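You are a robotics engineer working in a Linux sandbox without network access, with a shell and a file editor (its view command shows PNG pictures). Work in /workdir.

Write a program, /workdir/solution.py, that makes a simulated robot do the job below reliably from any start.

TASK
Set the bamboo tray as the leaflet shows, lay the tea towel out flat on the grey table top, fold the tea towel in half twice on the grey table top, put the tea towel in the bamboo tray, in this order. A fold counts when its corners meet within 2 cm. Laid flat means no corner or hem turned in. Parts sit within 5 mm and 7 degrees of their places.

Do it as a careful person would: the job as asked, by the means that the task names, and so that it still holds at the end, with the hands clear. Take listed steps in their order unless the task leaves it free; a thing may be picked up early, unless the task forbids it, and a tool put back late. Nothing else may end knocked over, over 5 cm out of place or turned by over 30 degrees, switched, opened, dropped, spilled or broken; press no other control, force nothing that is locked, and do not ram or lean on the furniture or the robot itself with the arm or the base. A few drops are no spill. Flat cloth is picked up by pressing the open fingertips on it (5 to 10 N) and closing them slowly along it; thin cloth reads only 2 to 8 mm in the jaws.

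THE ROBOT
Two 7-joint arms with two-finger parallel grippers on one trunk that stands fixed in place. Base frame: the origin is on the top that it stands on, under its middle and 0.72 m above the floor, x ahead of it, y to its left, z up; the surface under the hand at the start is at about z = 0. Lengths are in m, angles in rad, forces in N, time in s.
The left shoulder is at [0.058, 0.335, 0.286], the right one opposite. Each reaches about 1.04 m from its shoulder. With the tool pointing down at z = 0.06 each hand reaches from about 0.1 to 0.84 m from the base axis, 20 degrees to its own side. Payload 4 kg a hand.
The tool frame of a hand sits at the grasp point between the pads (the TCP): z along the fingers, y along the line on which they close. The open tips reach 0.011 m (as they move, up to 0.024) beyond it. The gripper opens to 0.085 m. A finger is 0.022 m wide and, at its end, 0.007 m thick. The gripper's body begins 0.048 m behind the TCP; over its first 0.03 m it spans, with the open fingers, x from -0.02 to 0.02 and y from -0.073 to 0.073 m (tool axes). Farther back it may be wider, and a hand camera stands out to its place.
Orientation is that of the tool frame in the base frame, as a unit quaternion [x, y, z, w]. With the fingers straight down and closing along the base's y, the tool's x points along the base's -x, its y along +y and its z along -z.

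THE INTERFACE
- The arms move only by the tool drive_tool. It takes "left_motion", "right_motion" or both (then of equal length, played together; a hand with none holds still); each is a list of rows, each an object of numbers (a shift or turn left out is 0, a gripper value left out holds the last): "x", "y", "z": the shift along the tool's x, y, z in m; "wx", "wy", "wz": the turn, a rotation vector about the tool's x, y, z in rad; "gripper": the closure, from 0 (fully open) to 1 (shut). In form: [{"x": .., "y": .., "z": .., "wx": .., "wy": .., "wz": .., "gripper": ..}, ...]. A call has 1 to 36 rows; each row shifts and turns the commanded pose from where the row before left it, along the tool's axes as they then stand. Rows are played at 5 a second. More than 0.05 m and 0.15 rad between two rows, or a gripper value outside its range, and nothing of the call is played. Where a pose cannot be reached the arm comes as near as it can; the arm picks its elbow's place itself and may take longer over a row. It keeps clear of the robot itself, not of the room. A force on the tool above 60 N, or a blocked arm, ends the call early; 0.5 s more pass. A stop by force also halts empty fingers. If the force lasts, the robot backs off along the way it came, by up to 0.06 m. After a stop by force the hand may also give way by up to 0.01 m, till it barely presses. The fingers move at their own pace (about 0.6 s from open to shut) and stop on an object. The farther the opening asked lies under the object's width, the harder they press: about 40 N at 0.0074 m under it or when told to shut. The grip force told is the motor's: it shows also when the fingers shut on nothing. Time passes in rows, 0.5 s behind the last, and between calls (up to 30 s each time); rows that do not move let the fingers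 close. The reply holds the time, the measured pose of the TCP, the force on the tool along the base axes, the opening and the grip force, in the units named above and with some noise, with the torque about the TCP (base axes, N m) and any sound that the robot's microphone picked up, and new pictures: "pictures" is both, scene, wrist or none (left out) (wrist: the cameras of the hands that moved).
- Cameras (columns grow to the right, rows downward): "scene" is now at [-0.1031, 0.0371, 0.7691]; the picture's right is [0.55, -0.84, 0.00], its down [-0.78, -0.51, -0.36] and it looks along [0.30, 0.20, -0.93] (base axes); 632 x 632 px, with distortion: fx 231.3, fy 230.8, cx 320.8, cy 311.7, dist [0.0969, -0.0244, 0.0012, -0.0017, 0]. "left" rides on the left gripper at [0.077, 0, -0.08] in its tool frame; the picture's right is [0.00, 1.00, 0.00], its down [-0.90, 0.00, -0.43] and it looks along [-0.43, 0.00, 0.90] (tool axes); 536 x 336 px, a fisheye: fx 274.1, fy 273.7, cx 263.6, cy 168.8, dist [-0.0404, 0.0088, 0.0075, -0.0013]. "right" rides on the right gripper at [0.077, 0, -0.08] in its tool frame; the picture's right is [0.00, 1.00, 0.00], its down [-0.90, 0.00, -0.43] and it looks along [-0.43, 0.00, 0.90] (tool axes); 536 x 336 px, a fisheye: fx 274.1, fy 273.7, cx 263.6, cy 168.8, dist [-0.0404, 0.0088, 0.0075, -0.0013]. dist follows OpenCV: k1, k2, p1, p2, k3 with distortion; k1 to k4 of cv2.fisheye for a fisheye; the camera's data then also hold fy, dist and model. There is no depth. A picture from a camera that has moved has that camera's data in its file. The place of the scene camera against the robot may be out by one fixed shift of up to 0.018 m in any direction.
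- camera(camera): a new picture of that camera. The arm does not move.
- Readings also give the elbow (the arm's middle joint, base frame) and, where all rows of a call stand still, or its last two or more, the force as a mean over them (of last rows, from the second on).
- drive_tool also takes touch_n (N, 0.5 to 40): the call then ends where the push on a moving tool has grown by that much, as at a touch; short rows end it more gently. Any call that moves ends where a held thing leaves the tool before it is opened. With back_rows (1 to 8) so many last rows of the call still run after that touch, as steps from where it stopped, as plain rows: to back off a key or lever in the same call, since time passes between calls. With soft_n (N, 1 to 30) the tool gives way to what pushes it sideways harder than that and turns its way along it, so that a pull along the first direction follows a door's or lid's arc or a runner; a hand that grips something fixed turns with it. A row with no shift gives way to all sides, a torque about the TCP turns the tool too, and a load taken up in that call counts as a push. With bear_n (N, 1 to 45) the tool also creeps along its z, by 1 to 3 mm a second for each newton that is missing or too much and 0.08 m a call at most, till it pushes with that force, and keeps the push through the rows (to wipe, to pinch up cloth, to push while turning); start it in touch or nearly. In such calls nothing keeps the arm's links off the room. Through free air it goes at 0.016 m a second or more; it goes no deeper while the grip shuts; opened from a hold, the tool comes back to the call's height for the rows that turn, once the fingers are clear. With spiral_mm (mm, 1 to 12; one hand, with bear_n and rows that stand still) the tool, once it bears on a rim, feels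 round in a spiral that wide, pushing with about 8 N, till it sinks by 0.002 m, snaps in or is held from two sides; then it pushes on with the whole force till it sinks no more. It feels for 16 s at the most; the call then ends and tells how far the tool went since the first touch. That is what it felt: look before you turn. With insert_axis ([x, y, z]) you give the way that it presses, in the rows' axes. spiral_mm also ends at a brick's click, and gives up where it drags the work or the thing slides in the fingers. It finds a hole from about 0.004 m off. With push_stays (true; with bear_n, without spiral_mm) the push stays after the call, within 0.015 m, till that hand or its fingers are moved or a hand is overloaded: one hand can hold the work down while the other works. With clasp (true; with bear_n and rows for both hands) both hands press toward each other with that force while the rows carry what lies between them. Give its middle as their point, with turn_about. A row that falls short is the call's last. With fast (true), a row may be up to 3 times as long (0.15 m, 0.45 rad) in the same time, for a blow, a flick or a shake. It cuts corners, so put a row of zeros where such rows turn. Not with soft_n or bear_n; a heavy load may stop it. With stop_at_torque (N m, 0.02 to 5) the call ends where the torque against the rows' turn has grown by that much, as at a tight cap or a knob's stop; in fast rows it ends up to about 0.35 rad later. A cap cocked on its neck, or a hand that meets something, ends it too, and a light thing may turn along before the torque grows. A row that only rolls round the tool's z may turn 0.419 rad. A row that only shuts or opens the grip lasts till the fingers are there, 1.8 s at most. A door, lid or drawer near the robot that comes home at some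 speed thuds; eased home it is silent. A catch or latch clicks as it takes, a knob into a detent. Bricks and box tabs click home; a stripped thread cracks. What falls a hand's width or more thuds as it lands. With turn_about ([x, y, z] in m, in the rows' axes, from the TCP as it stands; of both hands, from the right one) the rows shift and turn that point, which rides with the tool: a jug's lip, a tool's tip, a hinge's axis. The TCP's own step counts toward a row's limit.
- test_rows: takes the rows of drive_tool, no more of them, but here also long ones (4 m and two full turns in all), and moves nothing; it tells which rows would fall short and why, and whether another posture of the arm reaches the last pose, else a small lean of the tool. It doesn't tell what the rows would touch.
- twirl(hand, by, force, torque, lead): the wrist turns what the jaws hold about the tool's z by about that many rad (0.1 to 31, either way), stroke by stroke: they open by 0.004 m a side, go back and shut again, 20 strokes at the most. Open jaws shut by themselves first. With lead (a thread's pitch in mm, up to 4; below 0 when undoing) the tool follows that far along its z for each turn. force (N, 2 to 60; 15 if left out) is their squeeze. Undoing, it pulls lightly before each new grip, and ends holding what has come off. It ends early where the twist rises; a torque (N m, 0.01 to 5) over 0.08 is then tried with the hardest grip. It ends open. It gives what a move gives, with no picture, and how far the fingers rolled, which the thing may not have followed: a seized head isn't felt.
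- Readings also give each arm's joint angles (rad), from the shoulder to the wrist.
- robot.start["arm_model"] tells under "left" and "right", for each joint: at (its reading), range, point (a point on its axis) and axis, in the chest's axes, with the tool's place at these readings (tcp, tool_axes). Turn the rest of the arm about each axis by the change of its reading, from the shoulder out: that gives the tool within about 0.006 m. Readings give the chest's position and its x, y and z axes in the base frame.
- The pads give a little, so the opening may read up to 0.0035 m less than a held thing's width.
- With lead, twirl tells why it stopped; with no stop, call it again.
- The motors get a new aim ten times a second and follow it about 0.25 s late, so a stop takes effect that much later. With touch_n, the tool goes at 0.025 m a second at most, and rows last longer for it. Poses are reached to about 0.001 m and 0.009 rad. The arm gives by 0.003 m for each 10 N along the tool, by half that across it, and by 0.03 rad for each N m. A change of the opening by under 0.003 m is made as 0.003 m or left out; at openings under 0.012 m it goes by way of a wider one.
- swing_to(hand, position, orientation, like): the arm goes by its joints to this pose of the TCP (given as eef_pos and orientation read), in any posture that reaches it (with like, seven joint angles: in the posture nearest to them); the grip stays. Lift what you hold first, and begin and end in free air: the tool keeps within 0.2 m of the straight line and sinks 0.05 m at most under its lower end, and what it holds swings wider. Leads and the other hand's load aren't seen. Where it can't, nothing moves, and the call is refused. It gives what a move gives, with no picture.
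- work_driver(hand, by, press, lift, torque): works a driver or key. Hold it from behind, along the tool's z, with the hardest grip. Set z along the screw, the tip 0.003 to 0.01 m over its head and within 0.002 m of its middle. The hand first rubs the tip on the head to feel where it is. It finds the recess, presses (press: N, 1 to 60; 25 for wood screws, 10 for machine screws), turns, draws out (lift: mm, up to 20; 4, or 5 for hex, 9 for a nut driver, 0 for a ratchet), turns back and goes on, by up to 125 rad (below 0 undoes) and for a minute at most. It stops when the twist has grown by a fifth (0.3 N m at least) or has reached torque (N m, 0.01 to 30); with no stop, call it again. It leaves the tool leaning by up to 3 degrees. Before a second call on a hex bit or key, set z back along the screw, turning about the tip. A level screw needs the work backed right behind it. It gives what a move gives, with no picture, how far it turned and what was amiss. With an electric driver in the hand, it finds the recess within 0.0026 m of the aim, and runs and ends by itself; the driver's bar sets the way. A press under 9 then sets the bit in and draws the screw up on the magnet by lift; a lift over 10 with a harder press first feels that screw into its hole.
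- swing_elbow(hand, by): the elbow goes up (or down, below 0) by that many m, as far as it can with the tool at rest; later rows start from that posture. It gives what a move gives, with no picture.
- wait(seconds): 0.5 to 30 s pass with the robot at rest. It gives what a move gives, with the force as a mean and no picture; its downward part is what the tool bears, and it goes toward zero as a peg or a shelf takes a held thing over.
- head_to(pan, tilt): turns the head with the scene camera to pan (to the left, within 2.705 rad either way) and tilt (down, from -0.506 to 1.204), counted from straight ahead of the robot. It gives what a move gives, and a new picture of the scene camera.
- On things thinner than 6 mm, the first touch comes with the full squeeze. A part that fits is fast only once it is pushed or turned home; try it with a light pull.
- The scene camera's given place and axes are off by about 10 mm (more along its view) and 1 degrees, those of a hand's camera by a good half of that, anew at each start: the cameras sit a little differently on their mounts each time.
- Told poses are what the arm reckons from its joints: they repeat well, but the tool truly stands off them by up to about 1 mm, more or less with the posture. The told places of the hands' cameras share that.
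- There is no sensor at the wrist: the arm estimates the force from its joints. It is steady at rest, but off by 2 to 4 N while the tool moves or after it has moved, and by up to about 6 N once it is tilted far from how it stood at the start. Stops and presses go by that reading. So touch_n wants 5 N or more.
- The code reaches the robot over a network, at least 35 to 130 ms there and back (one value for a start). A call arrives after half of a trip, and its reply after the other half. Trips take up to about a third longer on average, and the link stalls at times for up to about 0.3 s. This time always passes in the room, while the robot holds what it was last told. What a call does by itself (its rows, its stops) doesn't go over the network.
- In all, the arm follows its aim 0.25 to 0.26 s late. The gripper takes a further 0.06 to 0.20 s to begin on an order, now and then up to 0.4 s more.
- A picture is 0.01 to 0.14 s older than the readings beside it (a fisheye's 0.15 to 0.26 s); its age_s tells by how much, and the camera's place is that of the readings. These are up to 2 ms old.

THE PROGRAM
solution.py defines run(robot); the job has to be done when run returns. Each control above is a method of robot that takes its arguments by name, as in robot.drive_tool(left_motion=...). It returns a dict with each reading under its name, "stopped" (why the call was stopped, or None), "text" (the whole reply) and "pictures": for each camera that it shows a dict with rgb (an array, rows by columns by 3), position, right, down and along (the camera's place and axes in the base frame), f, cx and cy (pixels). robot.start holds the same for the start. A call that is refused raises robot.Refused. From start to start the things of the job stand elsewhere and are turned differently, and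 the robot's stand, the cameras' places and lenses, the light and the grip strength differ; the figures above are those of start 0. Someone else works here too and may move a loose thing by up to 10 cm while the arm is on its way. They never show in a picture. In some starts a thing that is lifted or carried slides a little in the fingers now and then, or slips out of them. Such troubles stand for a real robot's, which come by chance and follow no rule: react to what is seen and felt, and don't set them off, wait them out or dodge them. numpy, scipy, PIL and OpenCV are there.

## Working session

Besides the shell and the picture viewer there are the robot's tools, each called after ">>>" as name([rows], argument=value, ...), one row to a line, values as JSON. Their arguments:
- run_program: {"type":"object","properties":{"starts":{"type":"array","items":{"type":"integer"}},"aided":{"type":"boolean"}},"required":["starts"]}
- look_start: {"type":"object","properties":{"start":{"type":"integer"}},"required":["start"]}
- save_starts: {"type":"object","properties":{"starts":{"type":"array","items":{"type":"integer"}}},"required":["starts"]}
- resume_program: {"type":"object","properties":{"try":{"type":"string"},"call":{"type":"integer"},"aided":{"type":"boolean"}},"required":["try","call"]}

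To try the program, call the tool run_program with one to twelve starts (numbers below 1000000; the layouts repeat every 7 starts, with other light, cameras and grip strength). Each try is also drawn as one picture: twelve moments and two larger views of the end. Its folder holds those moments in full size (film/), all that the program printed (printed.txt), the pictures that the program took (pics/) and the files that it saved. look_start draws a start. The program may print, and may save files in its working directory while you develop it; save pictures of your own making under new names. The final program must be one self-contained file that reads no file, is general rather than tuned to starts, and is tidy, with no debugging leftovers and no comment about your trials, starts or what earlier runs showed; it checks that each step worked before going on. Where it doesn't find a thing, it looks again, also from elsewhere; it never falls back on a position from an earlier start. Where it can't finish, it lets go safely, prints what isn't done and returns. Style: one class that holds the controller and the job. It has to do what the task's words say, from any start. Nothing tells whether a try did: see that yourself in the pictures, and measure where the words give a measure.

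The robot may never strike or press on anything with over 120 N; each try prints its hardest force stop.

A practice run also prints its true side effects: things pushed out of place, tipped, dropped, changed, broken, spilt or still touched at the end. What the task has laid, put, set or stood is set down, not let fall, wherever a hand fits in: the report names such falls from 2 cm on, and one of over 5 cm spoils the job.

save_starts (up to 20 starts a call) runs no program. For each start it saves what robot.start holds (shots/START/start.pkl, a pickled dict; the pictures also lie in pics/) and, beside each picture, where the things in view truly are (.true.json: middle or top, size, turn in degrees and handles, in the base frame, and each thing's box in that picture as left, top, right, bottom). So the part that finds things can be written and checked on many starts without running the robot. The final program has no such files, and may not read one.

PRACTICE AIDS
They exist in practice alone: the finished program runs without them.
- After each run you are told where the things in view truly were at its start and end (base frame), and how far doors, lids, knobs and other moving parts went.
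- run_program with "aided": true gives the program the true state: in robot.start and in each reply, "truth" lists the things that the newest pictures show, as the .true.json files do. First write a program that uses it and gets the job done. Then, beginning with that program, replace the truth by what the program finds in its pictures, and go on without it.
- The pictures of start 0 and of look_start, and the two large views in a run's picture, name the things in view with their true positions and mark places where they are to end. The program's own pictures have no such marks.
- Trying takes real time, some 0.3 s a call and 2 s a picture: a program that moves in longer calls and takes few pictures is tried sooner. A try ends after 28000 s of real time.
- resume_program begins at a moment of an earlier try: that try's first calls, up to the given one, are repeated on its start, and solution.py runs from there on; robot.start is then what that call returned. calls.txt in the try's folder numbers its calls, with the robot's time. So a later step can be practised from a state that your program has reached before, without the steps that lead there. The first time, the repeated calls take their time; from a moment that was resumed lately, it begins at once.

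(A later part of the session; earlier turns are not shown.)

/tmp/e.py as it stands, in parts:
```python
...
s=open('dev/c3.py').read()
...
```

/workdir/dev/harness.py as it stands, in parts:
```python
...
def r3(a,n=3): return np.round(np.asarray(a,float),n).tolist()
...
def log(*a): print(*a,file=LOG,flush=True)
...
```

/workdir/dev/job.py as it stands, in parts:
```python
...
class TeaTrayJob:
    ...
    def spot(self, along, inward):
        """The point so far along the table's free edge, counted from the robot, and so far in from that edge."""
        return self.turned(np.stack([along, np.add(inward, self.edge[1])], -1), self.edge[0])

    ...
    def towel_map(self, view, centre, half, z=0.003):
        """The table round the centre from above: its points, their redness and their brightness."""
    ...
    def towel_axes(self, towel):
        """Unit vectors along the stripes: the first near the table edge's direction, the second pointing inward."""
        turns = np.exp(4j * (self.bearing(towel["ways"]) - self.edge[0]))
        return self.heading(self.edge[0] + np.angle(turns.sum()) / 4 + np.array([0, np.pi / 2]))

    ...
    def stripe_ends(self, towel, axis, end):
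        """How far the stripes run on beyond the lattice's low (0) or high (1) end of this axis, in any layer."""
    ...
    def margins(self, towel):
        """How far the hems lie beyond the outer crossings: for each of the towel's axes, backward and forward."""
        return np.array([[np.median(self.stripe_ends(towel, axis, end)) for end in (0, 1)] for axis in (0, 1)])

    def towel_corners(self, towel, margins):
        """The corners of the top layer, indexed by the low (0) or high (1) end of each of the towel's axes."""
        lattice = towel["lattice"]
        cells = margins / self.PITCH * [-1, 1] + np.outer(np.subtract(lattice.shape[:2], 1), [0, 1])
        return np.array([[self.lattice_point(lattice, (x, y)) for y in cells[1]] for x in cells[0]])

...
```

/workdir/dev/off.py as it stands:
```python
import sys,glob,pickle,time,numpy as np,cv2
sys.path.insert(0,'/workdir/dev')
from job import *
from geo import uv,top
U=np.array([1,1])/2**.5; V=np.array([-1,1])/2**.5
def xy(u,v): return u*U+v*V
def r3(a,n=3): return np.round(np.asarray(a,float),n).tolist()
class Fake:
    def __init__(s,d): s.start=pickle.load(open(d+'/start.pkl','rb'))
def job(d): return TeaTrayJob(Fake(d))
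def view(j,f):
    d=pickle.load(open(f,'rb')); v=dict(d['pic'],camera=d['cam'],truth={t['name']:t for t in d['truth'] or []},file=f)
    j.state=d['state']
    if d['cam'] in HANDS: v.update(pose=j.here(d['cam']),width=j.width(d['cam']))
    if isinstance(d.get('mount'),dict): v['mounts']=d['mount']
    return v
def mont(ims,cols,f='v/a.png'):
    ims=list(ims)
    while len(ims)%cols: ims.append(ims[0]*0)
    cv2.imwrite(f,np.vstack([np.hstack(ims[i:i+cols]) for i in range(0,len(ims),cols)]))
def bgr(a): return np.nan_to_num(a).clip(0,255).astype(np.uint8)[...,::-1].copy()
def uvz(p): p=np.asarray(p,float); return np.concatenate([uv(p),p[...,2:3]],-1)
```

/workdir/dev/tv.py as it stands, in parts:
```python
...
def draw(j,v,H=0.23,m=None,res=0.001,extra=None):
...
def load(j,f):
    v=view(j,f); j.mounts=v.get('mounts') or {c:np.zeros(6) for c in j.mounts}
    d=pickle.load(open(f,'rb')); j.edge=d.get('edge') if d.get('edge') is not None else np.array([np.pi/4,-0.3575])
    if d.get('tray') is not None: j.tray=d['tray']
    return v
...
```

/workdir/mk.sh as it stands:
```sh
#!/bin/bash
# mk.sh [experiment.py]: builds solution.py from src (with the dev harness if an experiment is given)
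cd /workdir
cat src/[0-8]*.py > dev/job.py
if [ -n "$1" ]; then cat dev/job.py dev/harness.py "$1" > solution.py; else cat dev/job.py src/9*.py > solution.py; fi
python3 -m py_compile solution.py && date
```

```bash
cd /workdir && cat src/55_spread.py; cat dev/x.sh dev/ts.py dev/t11.py dev/fake.py dev/sub.py
```

```text
    # ------------------------------------------------------------------ spreading the towel

    def park(self, *hands):
        """Takes the hands up and out of the way."""
        spots = {"left": self.over(0.68, 0.34, 0.33), "right": self.over(-0.08, -0.26, 0.3, -60)}
        ways = {}
        for hand in hands:
            pose = self.here(hand)
            ways[hand] = [self.reachable(hand, self.pose(pose, max(pose[2], 0.2), pose[3], pose[4:])), spots[hand]]
        self.follow(ways, opening=0.085)
        for hand in hands:
            if abs(self.state[hand + "_joint angles"][2]) > 0.9:
                self.swing(hand, spots[hand])

    def see_towel(self):
        """The map of the free part of the table, or None if the towel doesn't show there."""
        middle = self.spot(0.31, 0.2)
        if self.on_table(self.here("left"))[0] < 0.6 or self.here("left")[2] < 0.3:
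            self.park("left")
        self.rise("right", 0.15)
        self.move("right", self.viewpoint("right", self.lifted(middle, 0), 0.36, self.edge[0]), opening=0.085)
        return self.towel_map(self.look("right"), middle, 0.34)

    def can_pinch(self, hand, point, yaw):
        pose = self.reachable(hand, self.pose(point, 0.024, yaw), level=True)
        points = self.hand_points(pose, self.PINCH)
        off_board = np.abs(self.turned(points[points[:, 2] < 0.01, :2] - self.board[:2], -self.board[2])) > self.BOARD + 0.005
        return off_board.any(1).all() and self.clearance(points) > 0.006 and self.posture(hand, pose) is not None

    def pinch(self, poses, opening):
        """Presses the open fingertips on the cloth and closes them slowly along it; False if a hand has none."""
        def at(*heights):
            return {hand: [self.reachable(hand, self.pose(pose, z, pose[3]), level=z < 0.1) for z in heights]
                    for hand, pose in poses.items()}

        self.follow(at(0.2, 0.07, 0.038), opening=opening)
        self.follow(at(self.tip_reach(opening) + 0.004), step=0.004, touch_n=5)
        closing = [{"gripper": self.closure(width)} for width in np.linspace(opening, 0, 1 + round(opening / 0.0095))[1:]]
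        self.drive({hand: [{}] * 3 + closing + [{}] for hand in poses}, bear_n=8)
        self.follow({hand: [self.raised(self.here(hand), 0.008)] for hand in poses})
        if all(self.has_cloth(hand) for hand in poses):
            return True
        self.let_go(list(poses))
        return False

    def has_cloth(self, hand):
        return 0.0012 < self.width(hand) < 0.03

    def let_go(self, hands, opening=0.04):
        """Opens the fingers a little and draws them back along their length."""
        self.set_opening(hands, opening, rows=2)
        self.follow({hand: [self.here(hand) - np.r_[0.05 * self.tool_axes(self.here(hand))[:, 2], 0, 0, 0]]
                     for hand in hands}, step=0.02)

    def comb_out(self, hands, forward):
        """Lets go of a hem just above the table; the rear fingers brush its pinched parts forward and press them flat."""
        starts = {hand: self.here(hand) for hand in hands}
        tips = {hand: pose[:2] + self.tip_reach(0) * self.tool_axes(pose)[:2, 2] for hand, pose in starts.items()}

        def at(ahead, more=0.0):
            return {hand: [self.reachable(hand, self.pose(tips[hand] + ahead * forward, 0.035 + more, pose[3]), level=True)]
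                    for hand, pose in starts.items()}

        self.set_opening(hands, 0.03, rows=3)
        self.follow(at(0.032), step=0.01)
        self.drive({hand: [{}] * 6 for hand in hands}, bear_n=8)
        self.follow(at(0.032, 0.05), step=0.02)

    def iron(self, corner, outward, z=0.0):
        """Holds the cloth with one fingertip and strokes the other out over the corner, which opens and flattens it."""
        anchor = corner - 0.088 * outward
        reach = self.bearing(anchor - self.foot("right"))
        yaw = reach + self.wrap(2 * (self.bearing(outward) + np.pi / 2 - reach)) / 2
        lean = self.reachable("right", self.pose(anchor + 0.04 * outward, 0.02, yaw), level=True)[4:]

        def at(width, z):
            rise = np.interp(width, (0.05, 0.057, 0.072, 0.08), (0, self.RISE, self.RISE / 2, 0))
            pose = self.pose(anchor, 0, yaw, lean + np.arcsin(rise / width) * outward)
            _, sideways, down = self.tool_axes(pose).T
            sideways = sideways * np.sign(sideways[:2] @ outward)
            return np.r_[self.lifted(anchor, z) + (width / 2 + 0.0035) * sideways - self.tip_reach(width) * down, pose[3:]]

        self.move("right", self.reachable("right", at(0.03, 0.07)), at(0.03, z + 0.008), opening=0.03)
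        self.drive({"right": [{}] * 7}, bear_n=6)
        z = self.here("right")[2] - at(0.03, 0)[2]
        self.move("right", *(at(width, z) for width in np.linspace(0.03, 0.085, 17)[1:]), opening=0.085, gradually=True, bear_n=6)
        self.rise("right", 0.08)

    def iron_corners(self, towel):
        corners, axes = self.towel_corners(towel, self.margins(towel)), self.towel_axes(towel)
        for ends in ((1, 0), (1, 1), (0, 1), (0, 0)):
            self.iron(corners[ends], (2 * np.array(ends) - 1) @ axes / np.sqrt(2))

    def trail(self, hand):
        """Lays the towel that hangs from one hand across the free table, so that it trails behind the hand."""
        pose = self.here(hand)
        way = [(0.15, 0.02, 0.41), (0.18, 0.05, 0.36), (0.31, 0.21, 0.2), (0.42, 0.36, 0.036)]
        way = [self.pose(pose, max(pose[2], 0.3), pose[3], pose[4:])] + [self.over(*place, -37) for place in way]
        self.move(hand, *(self.reachable(hand, pose, level=pose[2] < 0.1) for pose in way), step=0.03)
        self.let_go([hand], 0.03)

    def search_towel(self):
        """The map of the towel, wherever it lies on the table."""
        self.park("right")
        self.rise("left", 0.25)
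        for along, inward in ((0.89, 0.4), (0.85, 0.15), (0.6, 0.25), (0.85, 0.6), (0.3, 0.3), (0.1, 0.3)):
            target = self.spot(along, inward)
            towel = self.towel_map(self.look_at("left", self.lifted(target, 0), 0.27, self.edge[0]), target, 0.3)
            if towel is not None and len(towel["dots"]) > 5:
                return towel
        raise RuntimeError("the tea towel was not found")

    def draw_out(self, towel, held):
        """Takes the towel by its plainest corner, or else far from where it was held, and trails it across the table."""
        middle = towel["dots"].mean(0)
        grips = [(0.1 * corner, point, self.bearing(way) - np.pi / 2)
                 for point, way, _, corner in zip(*self.hem_points(towel, 0.018, 0.018)) if corner > 2]
        grips += [(0.5 * min(np.linalg.norm(point - place) for place in held or [middle]), point, self.bearing(middle - point))
                  for point in self.rim_points(towel)]
        for _, point, yaw in sorted(grips, key=lambda grip: -grip[0] - 0.02 * self.random.random()):
            yaw += np.pi * (abs(self.wrap(yaw - self.bearing(point - self.foot("left")))) > 2.7)
            if self.can_pinch("left", point, yaw):
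                break
        else:
            raise RuntimeError("the tea towel lies out of reach")
        self.note('draw',self.on_table(point))
        self.park("right")
        if self.pinch({"left": self.pose(point, 0, yaw)}, self.PINCH):
            along, inward = self.on_table(middle)
            way = [self.pose(point, 0.1, yaw), self.pose((point + middle) / 2, 0.3, yaw)]
            if along > 0.5:
                way += [self.over(along - 0.02, inward - 0.05, 0.48, -37), self.over(along - 0.07, 0.18, 0.49, -37)]
            self.move("left", *(self.reachable("left", pose) for pose in way + [self.over(0.35, 0.11, 0.49, -37)]))
            self.trail("left")

    def pair(self, middle, z, direction, span, skew):
        """Poses for both hands on a line through the middle, the left one toward the direction, cameras inward."""
        half = span / 2 * self.heading(direction)
        return {"left": self.reachable("left", self.pose(middle + half, z, direction + np.pi + skew), level=z < 0.1),
                "right": self.reachable("right", self.pose(middle - half, z, direction + skew), level=z < 0.1)}

    def follow_pairs(self, *pairs, **options):
        return self.follow({hand: [pair[hand] for pair in pairs] for hand in HANDS}, **options)

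    def choose_grips(self, options):
        """Of the scored pairs of points the best that both hands can pinch, or None."""
        slant = self.edge[0] + np.pi / 4
        for score, *points in sorted(options, key=lambda option: -option[0])[:200]:
            right, left = sorted(points, key=lambda point: point @ self.heading(slant))
            middle, direction, span = (left + right) / 2, self.bearing(left - right), np.linalg.norm(left - right)
            direction, skew = slant + self.wrap(direction - slant), 0.45 * (span < 0.225)
            if span > 0.15 and np.all(np.abs(self.on_table([left, right]) - [0.285, 0.225]) < 0.22) and all(
                    self.can_pinch(hand, pose[:2], pose[3])
                    for hand, pose in self.pair(middle, 0.024, direction, span, skew).items()):
                self.note('grips',score,self.on_table(middle),np.degrees(direction-self.edge[0]),span)
                return middle, direction, span, skew
        return None

    def hem_grips(self, towel, least):
        """Grips at the ends of the longest stretch of one hem; None if none scores the least.

        A hem may run on unseen to the end of the outline, but that part counts for less. Hems toward the table's edge
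        and the tray are liked best: the towel is then laid down turned over, which bends the pinched creases back.
        """
        (points, ways, hems, corners), rim = self.hem_points(towel, 0.015, self.ASIDE), self.rim_points(towel)
        options = []
        for hem in np.unique(hems):
            own, way = points[hems == hem], self.heading(self.bearing(ways[hems == hem].sum(0)))
            along, middle = self.turned(way, np.pi / 2), own.mean(0)
            seen = np.sort(own @ along)[[0, -1]]
            grips = [(point, -0.5 * abs((point - middle) @ way)) for point in rim[np.abs((rim - middle) @ way) < 0.03]]
            grips += [(point, 0.04 * (corner > 1)) for point, corner in zip(own, corners[hems == hem])]
            liking = 0.03 * way @ self.heading(self.edge[0] - np.pi / 4)
            for (first, bonus), (second, other_bonus) in combinations(grips, 2):
                stretch = np.sort([first @ along, second @ along])
                unseen = max(seen[0] - stretch[0], 0) + max(stretch[1] - seen[1], 0)
                score = np.ptp(stretch) - 0.3 * unseen + bonus + other_bonus
                if score > least and np.ptp(stretch) < 0.35:
                    options.append((score + liking + 0.01 * self.random.random(), first, second))
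        return self.choose_grips(options)

    def diagonal_grips(self, towel):
        """Grips at two opposite corners, or None unless the towel's outline is long enough to reach from one to the other."""
        options = [(np.linalg.norm(first - second), first, second) for first, second in combinations(self.rim_points(towel), 2)]
        return self.choose_grips([option for option in options if option[0] > 0.33])

    def sweep(self, end, direction, span, skew, sense, way):
        """Lays down what hangs from both hands, going by way of these distances before the end and these heights."""
        forward = sense * self.heading(direction + np.pi / 2)
        if all(self.has_cloth(hand) for hand in HANDS):
            self.follow_pairs(*(self.pair(end - back * forward, z, direction, span, skew) for back, z in way), step=0.025)
        return self.lay_down(forward)

    def lay_out(self, middle, direction, span, skew):
        """Lifts the towel with both hands, pulls it taut between them and lays it down behind them.

        Held by a hem, it is drawn in over the table's edge, which combs out the low hem.
        False if it has ended up trailing from one hand.
        """
        if not self.pinch(self.pair(middle, 0.024, direction, span, skew), self.PINCH):
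            return True
        centre, slant = self.spot(0.29, 0.205), self.edge[0] + np.pi / 4
        self.follow_pairs(self.pair(middle, 0.12, direction, span, skew),
                          self.pair((middle + centre) / 2, 0.28, (direction + slant) / 2, span, skew),
                          self.pair(centre, 0.39, slant, span, skew))
        if all(self.has_cloth(hand) for hand in HANDS):
            self.follow_pairs(self.pair(centre, 0.39, slant, 0.44, skew), step=0.002, touch_n=5)
        span = np.linalg.norm(self.here("left")[:2] - self.here("right")[:2]) - 0.006
        self.note('span',span,self.width('left'),self.width('right'))
        if span > 0.35:
            return self.sweep(centre, slant, span, skew, 1, [(0.25, 0.39), (0.25, 0.27), (0.17, 0.21), (0.075, 0.1), (0, 0.034)])
        along, inward, z = (0.305, 0.32, 0.225) if span > 0.275 else (max(0.305, 0.435 - span / 2), 0.37, 0.305)
        return self.sweep(self.spot(along, inward), self.edge[0], span, skew, 1,
                          [(inward + 0.05, 0.39), (inward + 0.05, z), (inward - 0.11, z), (0.06, 0.075), (0, self.LOW)])

    def lay_down(self, forward):
        """Ends a move with both hands; False where one has lost its hold, so that the other had to trail the towel."""
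        holders = [hand for hand in HANDS if self.has_cloth(hand)]
        if len(holders) == 2 and self.here("left")[2] < 0.06:
            self.comb_out(HANDS, forward)
            return True
        idle = [hand for hand in HANDS if hand not in holders[:1]]
        self.let_go(idle)
        self.park(*idle)
        for hand in holders[:1]:
            self.trail(hand)
        return False

    def lies_ready(self, towel):
        """Whether the towel lies open on the free table, with its long sides along the table's edge."""
        if towel is None or not self.lies_open(towel):
            return False
        along, inward = self.on_table(self.towel_corners(towel, self.margins(towel))).T
        self.note('ready',along,inward)
        return 0.108 < along.min() < along.max() < 0.502 and 0 < inward.min() < inward.max() < 0.4 \
            and np.ptp(along) > np.ptp(inward) + 0.04

    def open_up(self, towel, lays):
        """Does the next move toward opening the towel after so many lays since it was trailed; gives the new count."""
        grips = None
        if towel is None or len(towel["dots"]) <= 5:
            towel = self.search_towel()
        elif lays == 0:
            grips = self.diagonal_grips(towel) or self.hem_grips(towel, 0.16)
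        elif lays < 9:
            grips = self.hem_grips(towel, min(0.13 + 0.03 * lays, 0.3))
        if grips is None:
            self.draw_out(towel, self.held)
        laid = grips is not None and self.lay_out(*grips)
        self.held = [self.here(hand)[:2] for hand in HANDS if self.here(hand)[2] < 0.15]
        return lays + 1 if laid else 0

    def spread_towel(self):
        """Picks the towel up and lays it down till it lies flat; gives its map."""
        lays = 0
        for attempt in range(30):
            towel = self.see_towel()
            if self.lies_ready(towel):
                self.iron_corners(towel)
                towel = self.see_towel()
                if self.lies_ready(towel) and self.turned_in(towel) < 0.011 + 0.0003 * attempt:
                    return towel
            lays = self.open_up(towel, lays)
        raise RuntimeError("the tea towel could not be laid flat")
#!/bin/bash
cd /workdir; for d in runs/$1*_start${2:-}*; do echo "== ${d: -8}"; grep -E "NOTE (X|REP|grips|span|draw|felt)|REFUSED" $d/log.txt | grep -v "REP FLAT" | sed -E 's/NOTE (X |REP )?//; s/grips .* \[.*\] ([-0-9]+)[.0-9]* 0\.([0-9]{2}).*/g\1:\2/; s/span 0\.([0-9]{2}).*/s\1/; s/draw.*/draw/; s/shut [0-9]+ 0?//' | tr '\n' ' ' | tr -d ',' | sed -E 's/ (open|iron|FOLD|IRON|STOW)/\n  \1/g'; echo; done
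# ts.py cols run...: overview pictures of the towel with detections and chosen grips
import sys; sys.path.insert(0,'/workdir/dev')
from tv import *
cols=int(sys.argv[1]); res=float(os.environ.get('RES',0.0016)); ims=[]
for R in sys.argv[2:]:
    R='/workdir/runs/'+R; j=job(R); j.note=lambda *a:None; row=[]
    lines=open(R+'/log.txt').read().split('\n')
    for f in sorted(glob.glob(R+'/p0*right.pkl')):
        v=load(j,f); t=v['truth'].get('tea towel'); n=int(f.split('/')[-1][1:5])
        if not t or abs(v['pose'][2]-0.36)>0.01 or abs(uv(v['pose'])[0]-0.35)>0.02: continue
        k=[i for i,l in enumerate(lines) if l.startswith(f'{n} camera')][0]
        g=[l for l in lines[k+1:k+4] if l.startswith('NOTE grips')]
        def extra(im,px,tm):
            if g:
                a=eval('['+g[0].split(' ',2)[2].replace(', ',',').replace(' ',',')+']'); m=j.spot(*a[1]); d=j.heading(np.radians(a[2])+j.edge[0])*a[3]/2
                cv2.circle(im,px(m+d),7,(255,0,255),2); cv2.circle(im,px(m-d),7,(0,255,255),2)
            cv2.putText(im,f"{R[-7:]} {n} {t['lies_open']} z{t['top_z']}",(2,12),0,0.45,(0,0,0),1)
        row.append(draw(j,v,H=0.245,m=(0.3,-0.14),res=res,extra=extra)[0])
    if len(sys.argv)>3:
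        row=row[int(os.environ.get('FROM',0)):][:cols]; row+= [np.zeros((int(round(0.245/res))*2+1,)*2+(3,),np.uint8)]*(cols-len(row))
    ims+=row
mont(ims,cols)
import sys; sys.path.insert(0,'/workdir/dev')
from fake import *
r,j,S=dry('051_start30',202); j.note=lambda *a:print(*[x if isinstance(x,str) else np.round(x,3) for x in a]); f=r._r
for span in (0.16,0.2,0.24,0.27,0.29,0.32,0.345,0.42):
    f.load(215); j.park('left','right'); print(span); drive=j.follow_pairs
    j.follow_pairs=lambda *p,**k: None if 'touch_n' in k else drive(*p,**k)
    j.lay_out(j.spot(0.28,0.2),j.edge[0]+0.8,span,0.45*(span<0.225)); j.follow_pairs=drive
j.margins=lambda t:0; j.towel_corners=lambda t,m:j.spot(*np.meshgrid([0.125,0.485],[0.05,0.33],indexing='ij'))
for j.OVER in (0,1): j.park('left','right'); print('fold',j.OVER); j.fold_lengthwise(None)
for k,c in enumerate(j.towel_corners(0,0).reshape(4,2)): print('iron',k); j.iron(c,j.heading(j.edge[0]+np.radians([-135,135,-45,45][k])))
# a robot that only follows its rows, for dry runs: from fake import *; r,j,S=dry('050_start27',311)
import pickle,glob,numpy as np,os,runpy
from scipy.spatial.transform import Rotation as Ro
class Fake:
    class Refused(Exception): pass
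    def __init__(s,R,n):
        s.R=R; s.load(n); s.start=dict(s.d['state'],arm_model=pickle.load(open(f'/workdir/runs/{R}/start.pkl','rb'))['arm_model'],truth=s.d['truth']); s.st=dict(s.start); s.j=None; s.out=[]
    def load(s,n): s.d=pickle.load(open(glob.glob(f'/workdir/runs/{s.R}/p{n:04d}_*.pkl')[0],'rb'))
    def rep(s): s.st=dict(s.st,stopped=None,text='',pictures={},time_s=s.st['time_s']+1); return s.st
    def wait(s,**k): return s.rep()
    def camera(s,camera): return dict(s.rep(),pictures={camera:s.d['pic']},truth=s.d['truth'])
    def swing_to(s,hand,position,orientation,like): s.st[hand+'_eef_pos']=position; s.st[hand+'_orientation']=orientation; s.st[hand+'_joint angles']=like; return s.rep()
    def drive_tool(s,**k):
        for h in('left','right'):
            if h+'_motion' not in k: continue
            p=np.array(s.st[h+'_eef_pos'],float); q=Ro.from_quat(s.st[h+'_orientation']); assert 1<=len(k[h+'_motion'])<=36
            for w in k[h+'_motion']:
                d=[w.get(a,0) for a in 'xyz']; t=[w.get('w'+a,0) for a in 'xyz']; assert np.linalg.norm(d)<=0.05 and np.linalg.norm(t)<=0.15 and np.isfinite(d+t).all()
                p=p+q.apply(d); q=q*Ro.from_rotvec(t)
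                if 'gripper' in w: s.st[h+'_width']=max(0.003,0.085*(1-w['gripper']))
            s.st[h+'_eef_pos']=p.tolist(); s.st[h+'_orientation']=q.as_quat().tolist(); s.j.state=s.st; P=s.j.here(h); J=s.j.posture(h,P)
            if J is None: print('UNREACHABLE',h,np.round(np.r_[s.j.on_table(P),P[2:]],3))
            else: s.st[h+'_joint angles']=J.tolist()
        return s.rep()
def dry(R,n):
    os.makedirs('/tmp/dry',exist_ok=True); os.chdir('/tmp/dry'); S=runpy.run_path('/workdir/solution.py'); f=Fake(R,n); r=S['Spy'](f); j=r.job=f.j=S['TeaTrayJob'](r)
    S['restore'](j,f.d); return r,j,S
import re
def sub(path,name,new):
    s=open(path).read(); m=re.search(r'    def '+name+r'\(.*?(?=\n    def |\n    @|\Z)',s,re.S); assert m,name
    open(path,'w').write(s[:m.start()]+new.strip('\n')+('\n' if new else '')+s[m.end()+(0 if new else 1):])
def rep(path,*pairs):
    s=open(path).read()
    for a,b in zip(pairs[::2],pairs[1::2]):
        assert a in s,a
        s=s.replace(a,b)
    open(path,'w').write(s)
```

```bash
cd /workdir && grep -H "REP FOLD1" runs/056*/log.txt | sed 's/runs\/056_//; s/\/log.txt:NOTE REP//'; cat dev/tv.py; ls runs | tail -40 | tr '\n' ' '
```

```text
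start74 FOLD1 307 01:6/6|12 23:-4/-8|13 z [12, 4, 1, 11] 0.51 0.014
start74 FOLD1 405 01:4/-8|9 23:-10/14|17 z [1, 1, 6, 7] 0.51 0.017
start76 FOLD1 445 01:2/11|12 23:-7/-7|10 z [10, 6, 1, 1] 0.51 0.014
start77 FOLD1over 290 01:15/-2|16 23:-8/-2|8 z [7, 3, 1, 1] 0.52 0.019
start78 FOLD1over 299 01:20/-3|20 23:-8/-1|9 z [1, 3, 6, 1] 0.51 0.018
start78 FOLD1 449 01:5/18|19 23:-6/-15|17 z [5, 1, 2, 6] 0.51 0.017
start79 FOLD1 396 01:1/9|11 23:-2/-11|11 z [10, 4, 11, 14] 0.51 0.014
start80 FOLD1over 265 01:14/4|15 23:-18/-9|21 z [1, 1, 1, 6] 0.51 0.016
start80 FOLD1 397 01:5/-25|25 23:-22/21|33 z [5, 5, 1, 14] 0.53 0.016
start81 FOLD1 356 01:8/26|27 23:-57/-21|62 z [4, 2, 1, 12] 0.53 0.028
start82 FOLD1 266 01:-1/11|16 23:3/-10|12 z [1, 12, 7, 1] 0.51 0.019
start82 FOLD1 372 01:6/-2|16 23:7/6|22 z [19, 4, 4, 24] 0.52 0.024
start82 FOLD1over 461 01:-18/-2|20 23:5/-1|6 z [1, 11, 4, 1] 0.52 0.019
start83 FOLD1 283 01:6/12|17 23:-8/-8|11 z [12, 1, 4, 5] 0.51 0.015
start83 FOLD1 448 01:-4/11|13 23:-13/-16|20 z [16, 9, 3, 5] 0.52 0.017
start84 FOLD1 279 01:-4/11|16 23:4/-8|11 z [1, 11, 7, 1] 0.52 0.02
start84 FOLD1 387 01:0/-14|17 23:2/9|19 z [10, 1, 1, 18] 0.51 0.019
start85 FOLD1over 281 01:13/-2|15 23:-11/-4|12 z [9, 3, 2, 1] 0.51 0.018
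start85 FOLD1 454 01:-9/-12|15 23:3/7|10 z [1, 1, 14, 8] 0.52 0.018
import sys,os; sys.path.insert(0,'/workdir/dev')
from off import *
def draw(j,v,H=0.23,m=None,res=0.001,extra=None):
    t=v['truth'].get('tea towel'); c=None if t is None else np.array(t['own_corners'])
    if m is None: m=uv(c).mean(0)
    g=j.grid(np.array(m),H,res)[::-1]
    im=bgr(j.sample(v,j.lifted(g[...,:1]*U+g[...,1:]*V,0.003)))
    im=(im*(170/max(60,j.table_colour(v).mean()))).clip(0,255).astype(np.uint8)
    px=lambda p:(int(round((uv(p)[0]-m[0]+H)/res)),int(round((m[1]+H-uv(p)[1])/res)))
    tm=j.towel_map(v,xy(*m),H+0.06)
    if tm is not None:
        for o in j.outlines(tm['area']):
            pts=tm['points'][o[:,0,1],o[:,0,0]]; cv2.polylines(im,[np.array([px(p) for p in pts])],True,(0,200,200),1)
        for d,w,l,h in zip(tm['dots'],tm['ways'],tm['lengths'],tm['hems']>=0):
            cv2.circle(im,px(d),5 if h.sum()>1 else 1,(255,0,0) if h.sum()>1 else (0,0,0),-1)
            for k in range(4):
                if h[k]: cv2.line(im,px(d),px(d+w[k]*l[k]),(255,0,0),2)
    if c is not None:
        for k,p in enumerate(c): cv2.circle(im,px(p),2,(0,160,0),-1); cv2.putText(im,str(k),px(p),0,0.5,(0,160,0),2)
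    if extra: extra(im,px,tm)
    return im,tm
def load(j,f):
    v=view(j,f); j.mounts=v.get('mounts') or {c:np.zeros(6) for c in j.mounts}
    d=pickle.load(open(f,'rb')); j.edge=d.get('edge') if d.get('edge') is not None else np.array([np.pi/4,-0.3575])
    if d.get('tray') is not None: j.tray=d['tray']
    return v
if __name__=='__main__':
    j=job('runs/032_start4'); ims=[]
    for f in sys.argv[2:]:
        t0=time.time(); im,tm=draw(j,load(j,f),H=0.21,res=0.0011); ims.append(im); print(f,None if tm is None else (len(tm['dots']),tm['hems'].sum()),round(time.time()-t0,2))
    mont(ims,int(sys.argv[1]))
053_start46 053_start47 053_start48 053_start49 054_start50 054_start51 054_start52 054_start53 054_start54 054_start55 054_start56 054_start57 054_start58 054_start59 054_start60 054_start61 055_start62 055_start63 055_start64 055_start65 055_start66 055_start67 055_start68 055_start69 055_start70 055_start71 055_start72 055_start73 056_start74 056_start75 056_start76 056_start77 056_start78 056_start79 056_start80 056_start81 056_start82 056_start83 056_start84 056_start85 
```

```bash
cd /workdir && cat dev/off.py && cat > dev/sh.py <<'E'
# fold-1 statistics: shear before and after
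import sys,glob,re,numpy as np
for f in sorted(sum((glob.glob(f'/workdir/runs/{b}*/log.txt') for b in sys.argv[1:]),[])):
    last=None; tag=''
    for l in open(f):
        m=re.match(r'\d+ camera \w+ towel (\[\[.*\]\])',l)
        if m: last=np.array(eval(m.group(1)))
        if l.startswith('NOTE X k'): tag=l[7:].strip()
        if l.startswith('NOTE REP FLAT'): flat=last
        if l.startswith('NOTE REP FOLD1'):
            c=flat[:,:2]; s=last[:,:2]; n=np.linalg.norm
            pre=(n(c[0]-c[2])-n(c[1]-c[3]))*1e3
            a=(s[2]+s[3]-s[0]-s[1]); a/=n(a); b=np.array([-a[1],a[0]])
            print(f[-15:-8],l.split()[2][5:].ljust(4),tag,'diag %4.0f'%pre,'sides',np.round([n(c[k]-c[(k+1)%4])*1e3 for k in range(4)]).astype(int),'strong out %3.0f %3.0f'%((s[1]-s[0])@a*1e3,(s[2]-s[3])@a*1e3),'across %3.0f %3.0f'%((s[1]-s[0])@b*1e3,(s[2]-s[3])@b*1e3),'hems',np.round([n(s[1]-s[2])*1e3,n(s[0]-s[3])*1e3]).astype(int),'z',np.round(last[:,2]*1e3).astype(int),'d %.0f %.0f'%(n(last[0]-last[1])*1e3,n(last[2]-last[3])*1e3))
E
python3 dev/sh.py 056 054
```

```text
import sys,glob,pickle,time,numpy as np,cv2
sys.path.insert(0,'/workdir/dev')
from job import *
from geo import uv,top
U=np.array([1,1])/2**.5; V=np.array([-1,1])/2**.5
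def xy(u,v): return u*U+v*V
def r3(a,n=3): return np.round(np.asarray(a,float),n).tolist()
class Fake:
    def __init__(s,d): s.start=pickle.load(open(d+'/start.pkl','rb'))
def job(d): return TeaTrayJob(Fake(d))
def view(j,f):
    d=pickle.load(open(f,'rb')); v=dict(d['pic'],camera=d['cam'],truth={t['name']:t for t in d['truth'] or []},file=f)
    j.state=d['state']
    if d['cam'] in HANDS: v.update(pose=j.here(d['cam']),width=j.width(d['cam']))
    if isinstance(d.get('mount'),dict): v['mounts']=d['mount']
    return v
def mont(ims,cols,f='v/a.png'):
    ims=list(ims)
    while len(ims)%cols: ims.append(ims[0]*0)
    cv2.imwrite(f,np.vstack([np.hstack(ims[i:i+cols]) for i in range(0,len(ims),cols)]))
def bgr(a): return np.nan_to_num(a).clip(0,255).astype(np.uint8)[...,::-1].copy()
def uvz(p): p=np.asarray(p,float); return np.concatenate([uv(p),p[...,2:3]],-1)
start51       diag   12 sides [281 360 277 358] strong out  -8  51 across -12  -5 hems [358 299] z [9 3 1 2] d 16 51
start52       diag   24 sides [274 353 276 347] strong out  48  20 across  38   3 hems [317 345] z [1 1 1 1] d 61 20
start53       diag   18 sides [279 349 280 349] strong out  35  11 across   7  41 hems [318 342] z [15  1  1  3] d 39 43
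start56       diag   19 sides [282 349 277 351] strong out  23   1 across -10 -17 hems [321 343] z [ 4  6  1 25] d 25 29
start57       diag   22 sides [278 349 278 351] strong out  16   6 across  11  15 hems [350 360] z [ 1 15 10  1] d 24 18
start59       diag   64 sides [254 321 277 353] strong out  50   9 across  -9  -0 hems [317 358] z [ 9  1 13  1] d 51 15
start60       diag   32 sides [279 344 276 348] strong out  28  42 across   8  23 hems [336 323] z [1 1 4 1] d 29 48
start61       diag   21 sides [282 345 275 359] strong out  30   7 across -24 -13 hems [334 357] z [4 1 1 6] d 39 16
start74       diag   13 sides [276 356 276 350] strong out   7   7 across  -6  -4 hems [355 355] z [12  4  1 11] d 12 13
start74       diag   28 sides [259 355 278 342] strong out   8  13 across   4  11 hems [357 352] z [1 1 6 7] d 9 17
start76       diag    4 sides [273 349 275 353] strong out  11   7 across  -2  -7 hems [352 356] z [10  6  1  1] d 12 10
start77 over  diag   25 sides [277 354 273 351] strong out  15   8 across  -2   2 hems [354 361] z [7 3 1 1] d 16 8
start78 over  diag   21 sides [274 344 276 355] strong out  20   8 across  -3   1 hems [347 359] z [1 3 6 1] d 20 9
start78       diag   20 sides [278 345 275 349] strong out  18  15 across  -5  -7 hems [350 353] z [5 1 2 6] d 19 17
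start79       diag   10 sides [276 358 270 352] strong out   9  10 across  -1  -3 hems [354 353] z [10  4 11 14] d 11 11
start80 over  diag   32 sides [273 354 257 355] strong out  14  18 across   4   9 hems [360 356] z [1 1 1 6] d 15 21
start80       diag   20 sides [272 349 276 360] strong out  25  22 across   4  21 hems [355 358] z [ 5  5  1 14] d 25 33
start81       diag   19 sides [272 350 271 354] strong out  27  29 across  -4 -55 hems [355 354] z [ 4  2  1 12] d 27 63
start82       diag   22 sides [278 348 269 355] strong out  12  10 across   1   3 hems [356 358] z [ 1 12  7  1] d 16 12
start82       diag   17 sides [268 350 270 355] strong out   3   6 across   6  -7 hems [359 356] z [19  4  4 24] d 16 22
start82 over  diag   24 sides [275 349 269 355] strong out  18   5 across   2  -1 hems [348 361] z [ 1 11  4  1] d 21 6
start83       diag   15 sides [275 354 280 357] strong out  12   7 across  -6  -8 hems [357 362] z [12  1  4  5] d 17 11
start83       diag   11 sides [272 357 279 355] strong out  11  15 across   4 -13 hems [358 354] z [16  9  3  5] d 14 20
start84       diag   24 sides [276 348 262 358] strong out  12   8 across   5   4 hems [356 360] z [ 1 11  7  1] d 16 11
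start84       diag   19 sides [271 349 270 351] strong out  15   9 across  -0  -2 hems [352 358] z [10  1  1 18] d 17 19
start85 over  diag   18 sides [274 354 274 347] strong out  14  11 across  -2   4 hems [354 357] z [9 3 2 1] d 15 12
start85       diag    4 sides [279 345 273 355] strong out  12   7 across -10  -3 hems [352 357] z [ 1  1 14  8] d 16 10
```

```bash
cd /workdir && ./mk.sh dev/c5.py && cat > dev/t14.py <<'E'
import sys,re; sys.path.insert(0,'/workdir/dev')
from tv import *
ims=[]
for R in sorted(glob.glob('/workdir/runs/056*')):
    j=job(R); j.note=lambda *a:None
    for l in open(R+'/log.txt'):
        m=re.match(r'NOTE REP (FLAT|FOLD1\w*) (\d+)',l)
        if not m: continue
        v=load(j,R+f'/p{int(m.group(2)):04d}_right.pkl'); t=j.towel_map(v,j.spot(0.31,0.2),0.34); L=t['lattice']; c=np.array(v['truth']['tea towel']['own_corners'])[:,:2]
        a=np.nanmean(np.diff(L,axis=0),(0,1)); b=np.nanmean(np.diff(L,axis=1),(0,1)); sh=a@b/np.linalg.norm(a)/np.linalg.norm(b)
        ax=j.towel_axes(t); mm=j.margins(t)
        if m.group(1)=='FLAT':
            d=(c[0]-c[2])@ax.T; s=np.sign(d[0]*d[1]); print(R[-7:],'flat shear %.1f'%(s*sh*280),r3([np.linalg.norm(a),np.linalg.norm(b)],4),s,r3(mm*1e3,0),end=' ')
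        else:
            z=np.array(v['truth']['tea towel']['own_corners'])[:,2]; print(m.group(1),'shear*140 %.1f'%(sh*140),L.shape[:2],r3([np.linalg.norm(a),np.linalg.norm(b)],4))
            ims.append(draw(j,v,H=0.2,res=0.0014)[0])
mont(ims[:18],6)
E
python3 dev/t14.py
```

```text
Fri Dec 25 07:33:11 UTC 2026
start74 flat shear 1.6 [0.0392, 0.0392] -1.0 [[26.0, 14.0], [14.0, 26.0]] FOLD1 shear*140 7.3 (3, 9) [0.0392, 0.0394]
start74 flat shear 13.4 [0.0385, 0.0387] 1.0 [[15.0, 25.0], [14.0, 26.0]] FOLD1 shear*140 -11.0 (3, 9) [0.0392, 0.039]
start76 flat shear -0.4 [0.0389, 0.0392] -1.0 [[26.0, 15.0], [15.0, 26.0]] FOLD1 shear*140 9.0 (3, 9) [0.0393, 0.0393]
start77 flat shear 7.2 [0.039, 0.0389] -1.0 [[27.0, 14.0], [14.0, 26.0]] FOLD1over shear*140 0.8 (9, 4) [0.0391, 0.0391]
start78 flat shear 11.0 [0.0388, 0.039] -1.0 [[26.0, 14.0], [14.0, 25.0]] FOLD1over shear*140 0.7 (9, 4) [0.039, 0.039]
start78 flat shear 9.3 [0.0387, 0.0392] -1.0 [[26.0, 15.0], [14.0, 27.0]] FOLD1 shear*140 11.4 (3, 9) [0.0392, 0.0391]
start79 flat shear -1.3 [0.0392, 0.0393] -1.0 [[26.0, 11.0], [15.0, 26.0]] FOLD1 shear*140 9.1 (3, 9) [0.0393, 0.0392]
start80 flat shear 17.6 [0.0384, 0.0388] 1.0 [[26.0, 14.0], [26.0, 14.0]] FOLD1over shear*140 13.4 (9, 3) [0.0389, 0.0386]
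start80 flat shear 7.0 [0.0394, 0.0392] -1.0 [[15.0, 26.0], [26.0, 15.0]] FOLD1 shear*140 -1.6 (4, 9) [0.0388, 0.0393]
start81 flat shear 4.2 [0.0392, 0.0392] -1.0 [[25.0, 14.0], [15.0, 25.0]] FOLD1 shear*140 11.7 (4, 9) [0.0381, 0.0391]
start82 flat shear 11.8 [0.0386, 0.0391] 1.0 [[26.0, 14.0], [26.0, 14.0]] FOLD1 shear*140 4.9 (4, 9) [0.0392, 0.0392]
start82 flat shear 3.4 [0.0392, 0.0394] 1.0 [[15.0, 26.0], [14.0, 27.0]] FOLD1 shear*140 -9.2 (3, 9) [0.0393, 0.0395]
start82 flat shear 5.9 [0.0391, 0.0392] 1.0 [[14.0, 23.0], [14.0, 27.0]] FOLD1over shear*140 -6.7 (9, 4) [0.0394, 0.0394]
start83 flat shear 7.2 [0.0391, 0.0393] -1.0 [[26.0, 15.0], [15.0, 26.0]] FOLD1 shear*140 10.0 (3, 9) [0.0392, 0.0393]
start83 flat shear 3.4 [0.0392, 0.039] -1.0 [[27.0, 14.0], [14.0, 26.0]] FOLD1 shear*140 11.5 (3, 9) [0.0388, 0.0391]
start84 flat shear 15.4 [0.0384, 0.0389] 1.0 [[27.0, 15.0], [26.0, 15.0]] FOLD1 shear*140 4.1 (4, 9) [0.0389, 0.039]
start84 flat shear 8.4 [0.0389, 0.039] 1.0 [[14.0, 26.0], [14.0, 25.0]] FOLD1 shear*140 -11.3 (3, 9) [0.0393, 0.0393]
start85 flat shear 8.6 [0.0389, 0.0393] -1.0 [[26.0, 14.0], [14.0, 25.0]] FOLD1over shear*140 2.3 (9, 4) [0.0391, 0.0392]
start85 flat shear 3.7 [0.0389, 0.0393] -1.0 [[14.0, 26.0], [26.0, 13.0]] FOLD1 shear*140 -4.3 (4, 9) [0.0389, 0.0392]
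```

View /workdir/v/a.png

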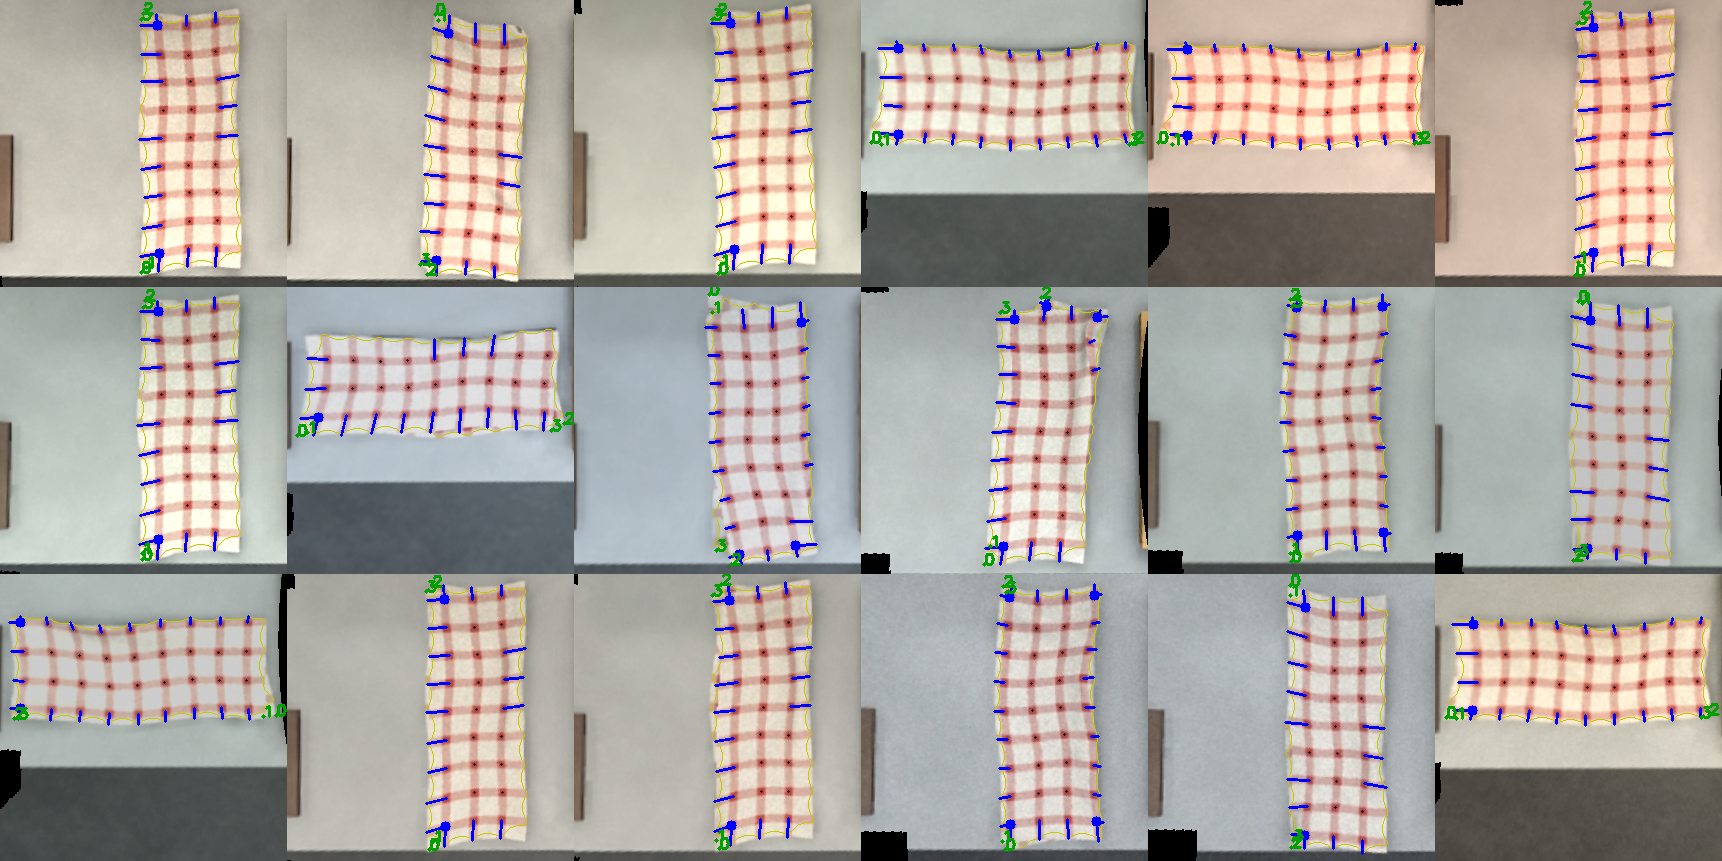

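```bash
cd /workdir && cat > dev/t14.py <<'E'
import sys,re; sys.path.insert(0,'/workdir/dev')
from tv import *
I=lambda a:np.round(np.asarray(a)*1e3).astype(int).tolist()
for R in sorted(sum((glob.glob(f'/workdir/runs/{b}*') for b in sys.argv[1:]),[])):
    j=job(R); j.note=lambda *a:None
    for l in open(R+'/log.txt'):
        m=re.match(r'NOTE REP (FLAT|FOLD1) (\d+)',l)
        if not m: continue
        v=load(j,R+f'/p{int(m.group(2)):04d}_right.pkl'); t=j.towel_map(v,j.spot(0.31,0.2),0.34); L=t['lattice']; c=np.array(v['truth']['tea towel']['own_corners'])
        if m.group(1)=='FLAT': mm=j.margins(t); mm=np.where(mm>mm[:,::-1],0.026,0.014); mm=np.array([mm[1][::-1],mm[0]]); continue
        ax=j.towel_axes(t); T=j.towel_corners(t,mm)[0]; print(R[-7:],L.shape[:2],I(mm),'side',I(j.stripe_ends(t,0,0)-mm[0,0]),'w',I(j.stripe_ends(t,0,1)+mm[0,0]+0.04*(len(L)-1)))
        for e in (0,1):
            k=np.argsort(np.linalg.norm(c[:,:2]-T[e],axis=1))[:2]; k=k[np.argsort(-c[k,2])]
            print('    end',I(j.stripe_ends(t,1,e)-mm[1,e]),'true out',*[f'{i}:{I(np.r_[(c[i,:2]-T[e])@ax.T*[-1,2*e-1],c[i,2]])}' for i in k],'d',I(np.linalg.norm(c[k[0]]-c[k[1]])))
E
python3 dev/t14.py 056
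```

```text
start74 (3, 9) [[26, 14], [26, 14]] side [1, 1, -1, 2, 6, 8, 4, 0, -1] w [141, 140, 139, 139, 134, 130, 136, 140, 141]
    end [0, 0, 1] true out 0:[-1, -2, 12] 1:[-8, -8, 4] d 12
    end [3, 2, 1] true out 3:[-3, -4, 11] 2:[-7, 4, 1] d 13
start74 (3, 9) [[26, 14], [14, 26]] side [-5, 1, 1, 3, 2, 1, 0, -1, -4] w [142, 142, 139, 134, 137, 140, 140, 140, 139]
    end [6, 4, 2] true out 3:[-3, -7, 7] 2:[-14, 7, 6] d 17
    end [-1, 1, 1] true out 0:[-6, -3, 1] 1:[-11, -12, 1] d 9
start76 (3, 9) [[26, 14], [26, 14]] side [2, 1, 1, 2, 8, 8, 2, -1, 0] w [143, 141, 140, 140, 134, 131, 137, 141, 142]
    end [2, 1, 0] true out 0:[-3, 5, 10] 1:[-6, -6, 6] d 12
    end [3, 1, 1] true out 3:[-2, -6, 1] 2:[-9, 1, 1] d 10
start78 (3, 9) [[26, 14], [26, 14]] side [2, 1, 1, 1, 4, 7, 2, -3, -3] w [142, 141, 140, 141, 134, 129, 137, 140, 141]
    end [-1, -1, 1] true out 0:[0, 2, 5] 1:[-6, -15, 1] d 19
    end [9, 5, 1] true out 3:[-4, -5, 6] 2:[-11, 9, 2] d 17
start79 (3, 9) [[26, 14], [26, 14]] side [1, 1, 0, 1, 5, 7, 3, -1, -2] w [142, 141, 141, 140, 136, 132, 137, 140, 141]
    end [2, 0, 0] true out 0:[-3, 0, 10] 1:[-4, -9, 4] d 11
    end [2, 1, 1] true out 3:[-5, -7, 14] 2:[-8, 3, 11] d 11
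start80 (4, 9) [[14, 26], [14, 26]] side [0, 11, 11, 1, 1, 1, 1, 1, 1] w [134, 134, 137, 143, 144, 143, 143, 144, 144]
    end [0, 1, 1, -9] true out 3:[20, -24, 14] 2:[-1, -2, 1] d 33
    end [15, 7, 1, 2] true out 1:[-9, -4, 5] 0:[-6, 21, 5] d 25
start81 (4, 9) [[26, 14], [26, 14]] side [-1, 0, 0, -2, 0, 0, -2, -2, -1] w [146, 146, 146, 146, 146, 151, 156, 161, 161]
    end [-1, 0, 0, -16] true out 0:[-2, -2, 4] 1:[-9, -28, 2] d 27
    end [-1, 15, 3, -3] true out 3:[-6, -3, 12] 2:[-63, 18, 1] d 62
start82 (4, 9) [[14, 26], [26, 14]] side [0, 1, 0, 0, 0, 0, 0, 1, -1] w [144, 144, 144, 144, 145, 147, 145, 144, 144]
    end [5, 0, 2, 0] true out 1:[-3, -1, 12] 0:[-5, 10, 1] d 16
    end [0, 1, 2, 2] true out 2:[-4, -2, 7] 3:[-7, -12, 1] d 12
start82 (3, 9) [[26, 14], [14, 26]] side [-4, 1, 7, 8, 8, 2, 2, 3, 2] w [142, 141, 136, 132, 136, 141, 140, 141, 142]
    end [2, 1, 2] true out 3:[-14, -2, 24] 2:[-7, 4, 4] d 22
    end [-1, 1, 0] true out 0:[-9, -3, 19] 1:[-15, -4, 4] d 16
start83 (3, 9) [[26, 14], [26, 14]] side [2, 2, 1, 1, 5, 7, 3, -1, -2] w [142, 140, 139, 140, 135, 132, 136, 140, 141]
    end [1, 1, 0] true out 0:[-3, 3, 12] 1:[-10, -8, 1] d 17
    end [7, 2, 1] true out 3:[-1, -2, 5] 2:[-9, 6, 4] d 11
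start83 (3, 9) [[26, 14], [26, 14]] side [0, 1, 0, 5, 9, 10, 4, -1, -2] w [142, 140, 140, 139, 134, 130, 136, 140, 141]
    end [2, 1, 0] true out 0:[-9, 3, 16] 1:[-6, -8, 9] d 13
    end [9, 3, 2] true out 3:[-1, -5, 5] 2:[-15, 10, 3] d 20
start84 (4, 9) [[14, 26], [26, 14]] side [1, 1, 1, 0, -1, 0, 1, 1, -1] w [144, 144, 144, 144, 146, 150, 146, 144, 144]
    end [-3, 0, 1, 1] true out 1:[-2, -3, 11] 0:[-6, 8, 1] d 16
    end [1, 1, 1, 1] true out 2:[-4, 1, 7] 3:[-8, -8, 1] d 11
start84 (3, 9) [[26, 14], [14, 26]] side [-5, 0, 5, 7, 6, 0, 0, 2, 0] w [142, 142, 137, 131, 136, 141, 140, 140, 142]
    end [6, 2, 5] true out 3:[-10, -4, 18] 2:[-8, 5, 1] d 19
    end [-1, -1, 0] true out 0:[-5, 2, 10] 1:[-5, -12, 1] d 17
start85 (4, 9) [[14, 26], [14, 26]] side [3, 2, 0, 0, 0, 0, -2, -1, -2] w [144, 144, 144, 147, 144, 144, 143, 144, 144]
    end [1, 1, 1, 1] true out 2:[-4, -2, 14] 3:[-7, -9, 8] d 10
    end [-3, -3, 0, -1] true out 1:[1, -3, 1] 0:[-8, 9, 1] d 15
```

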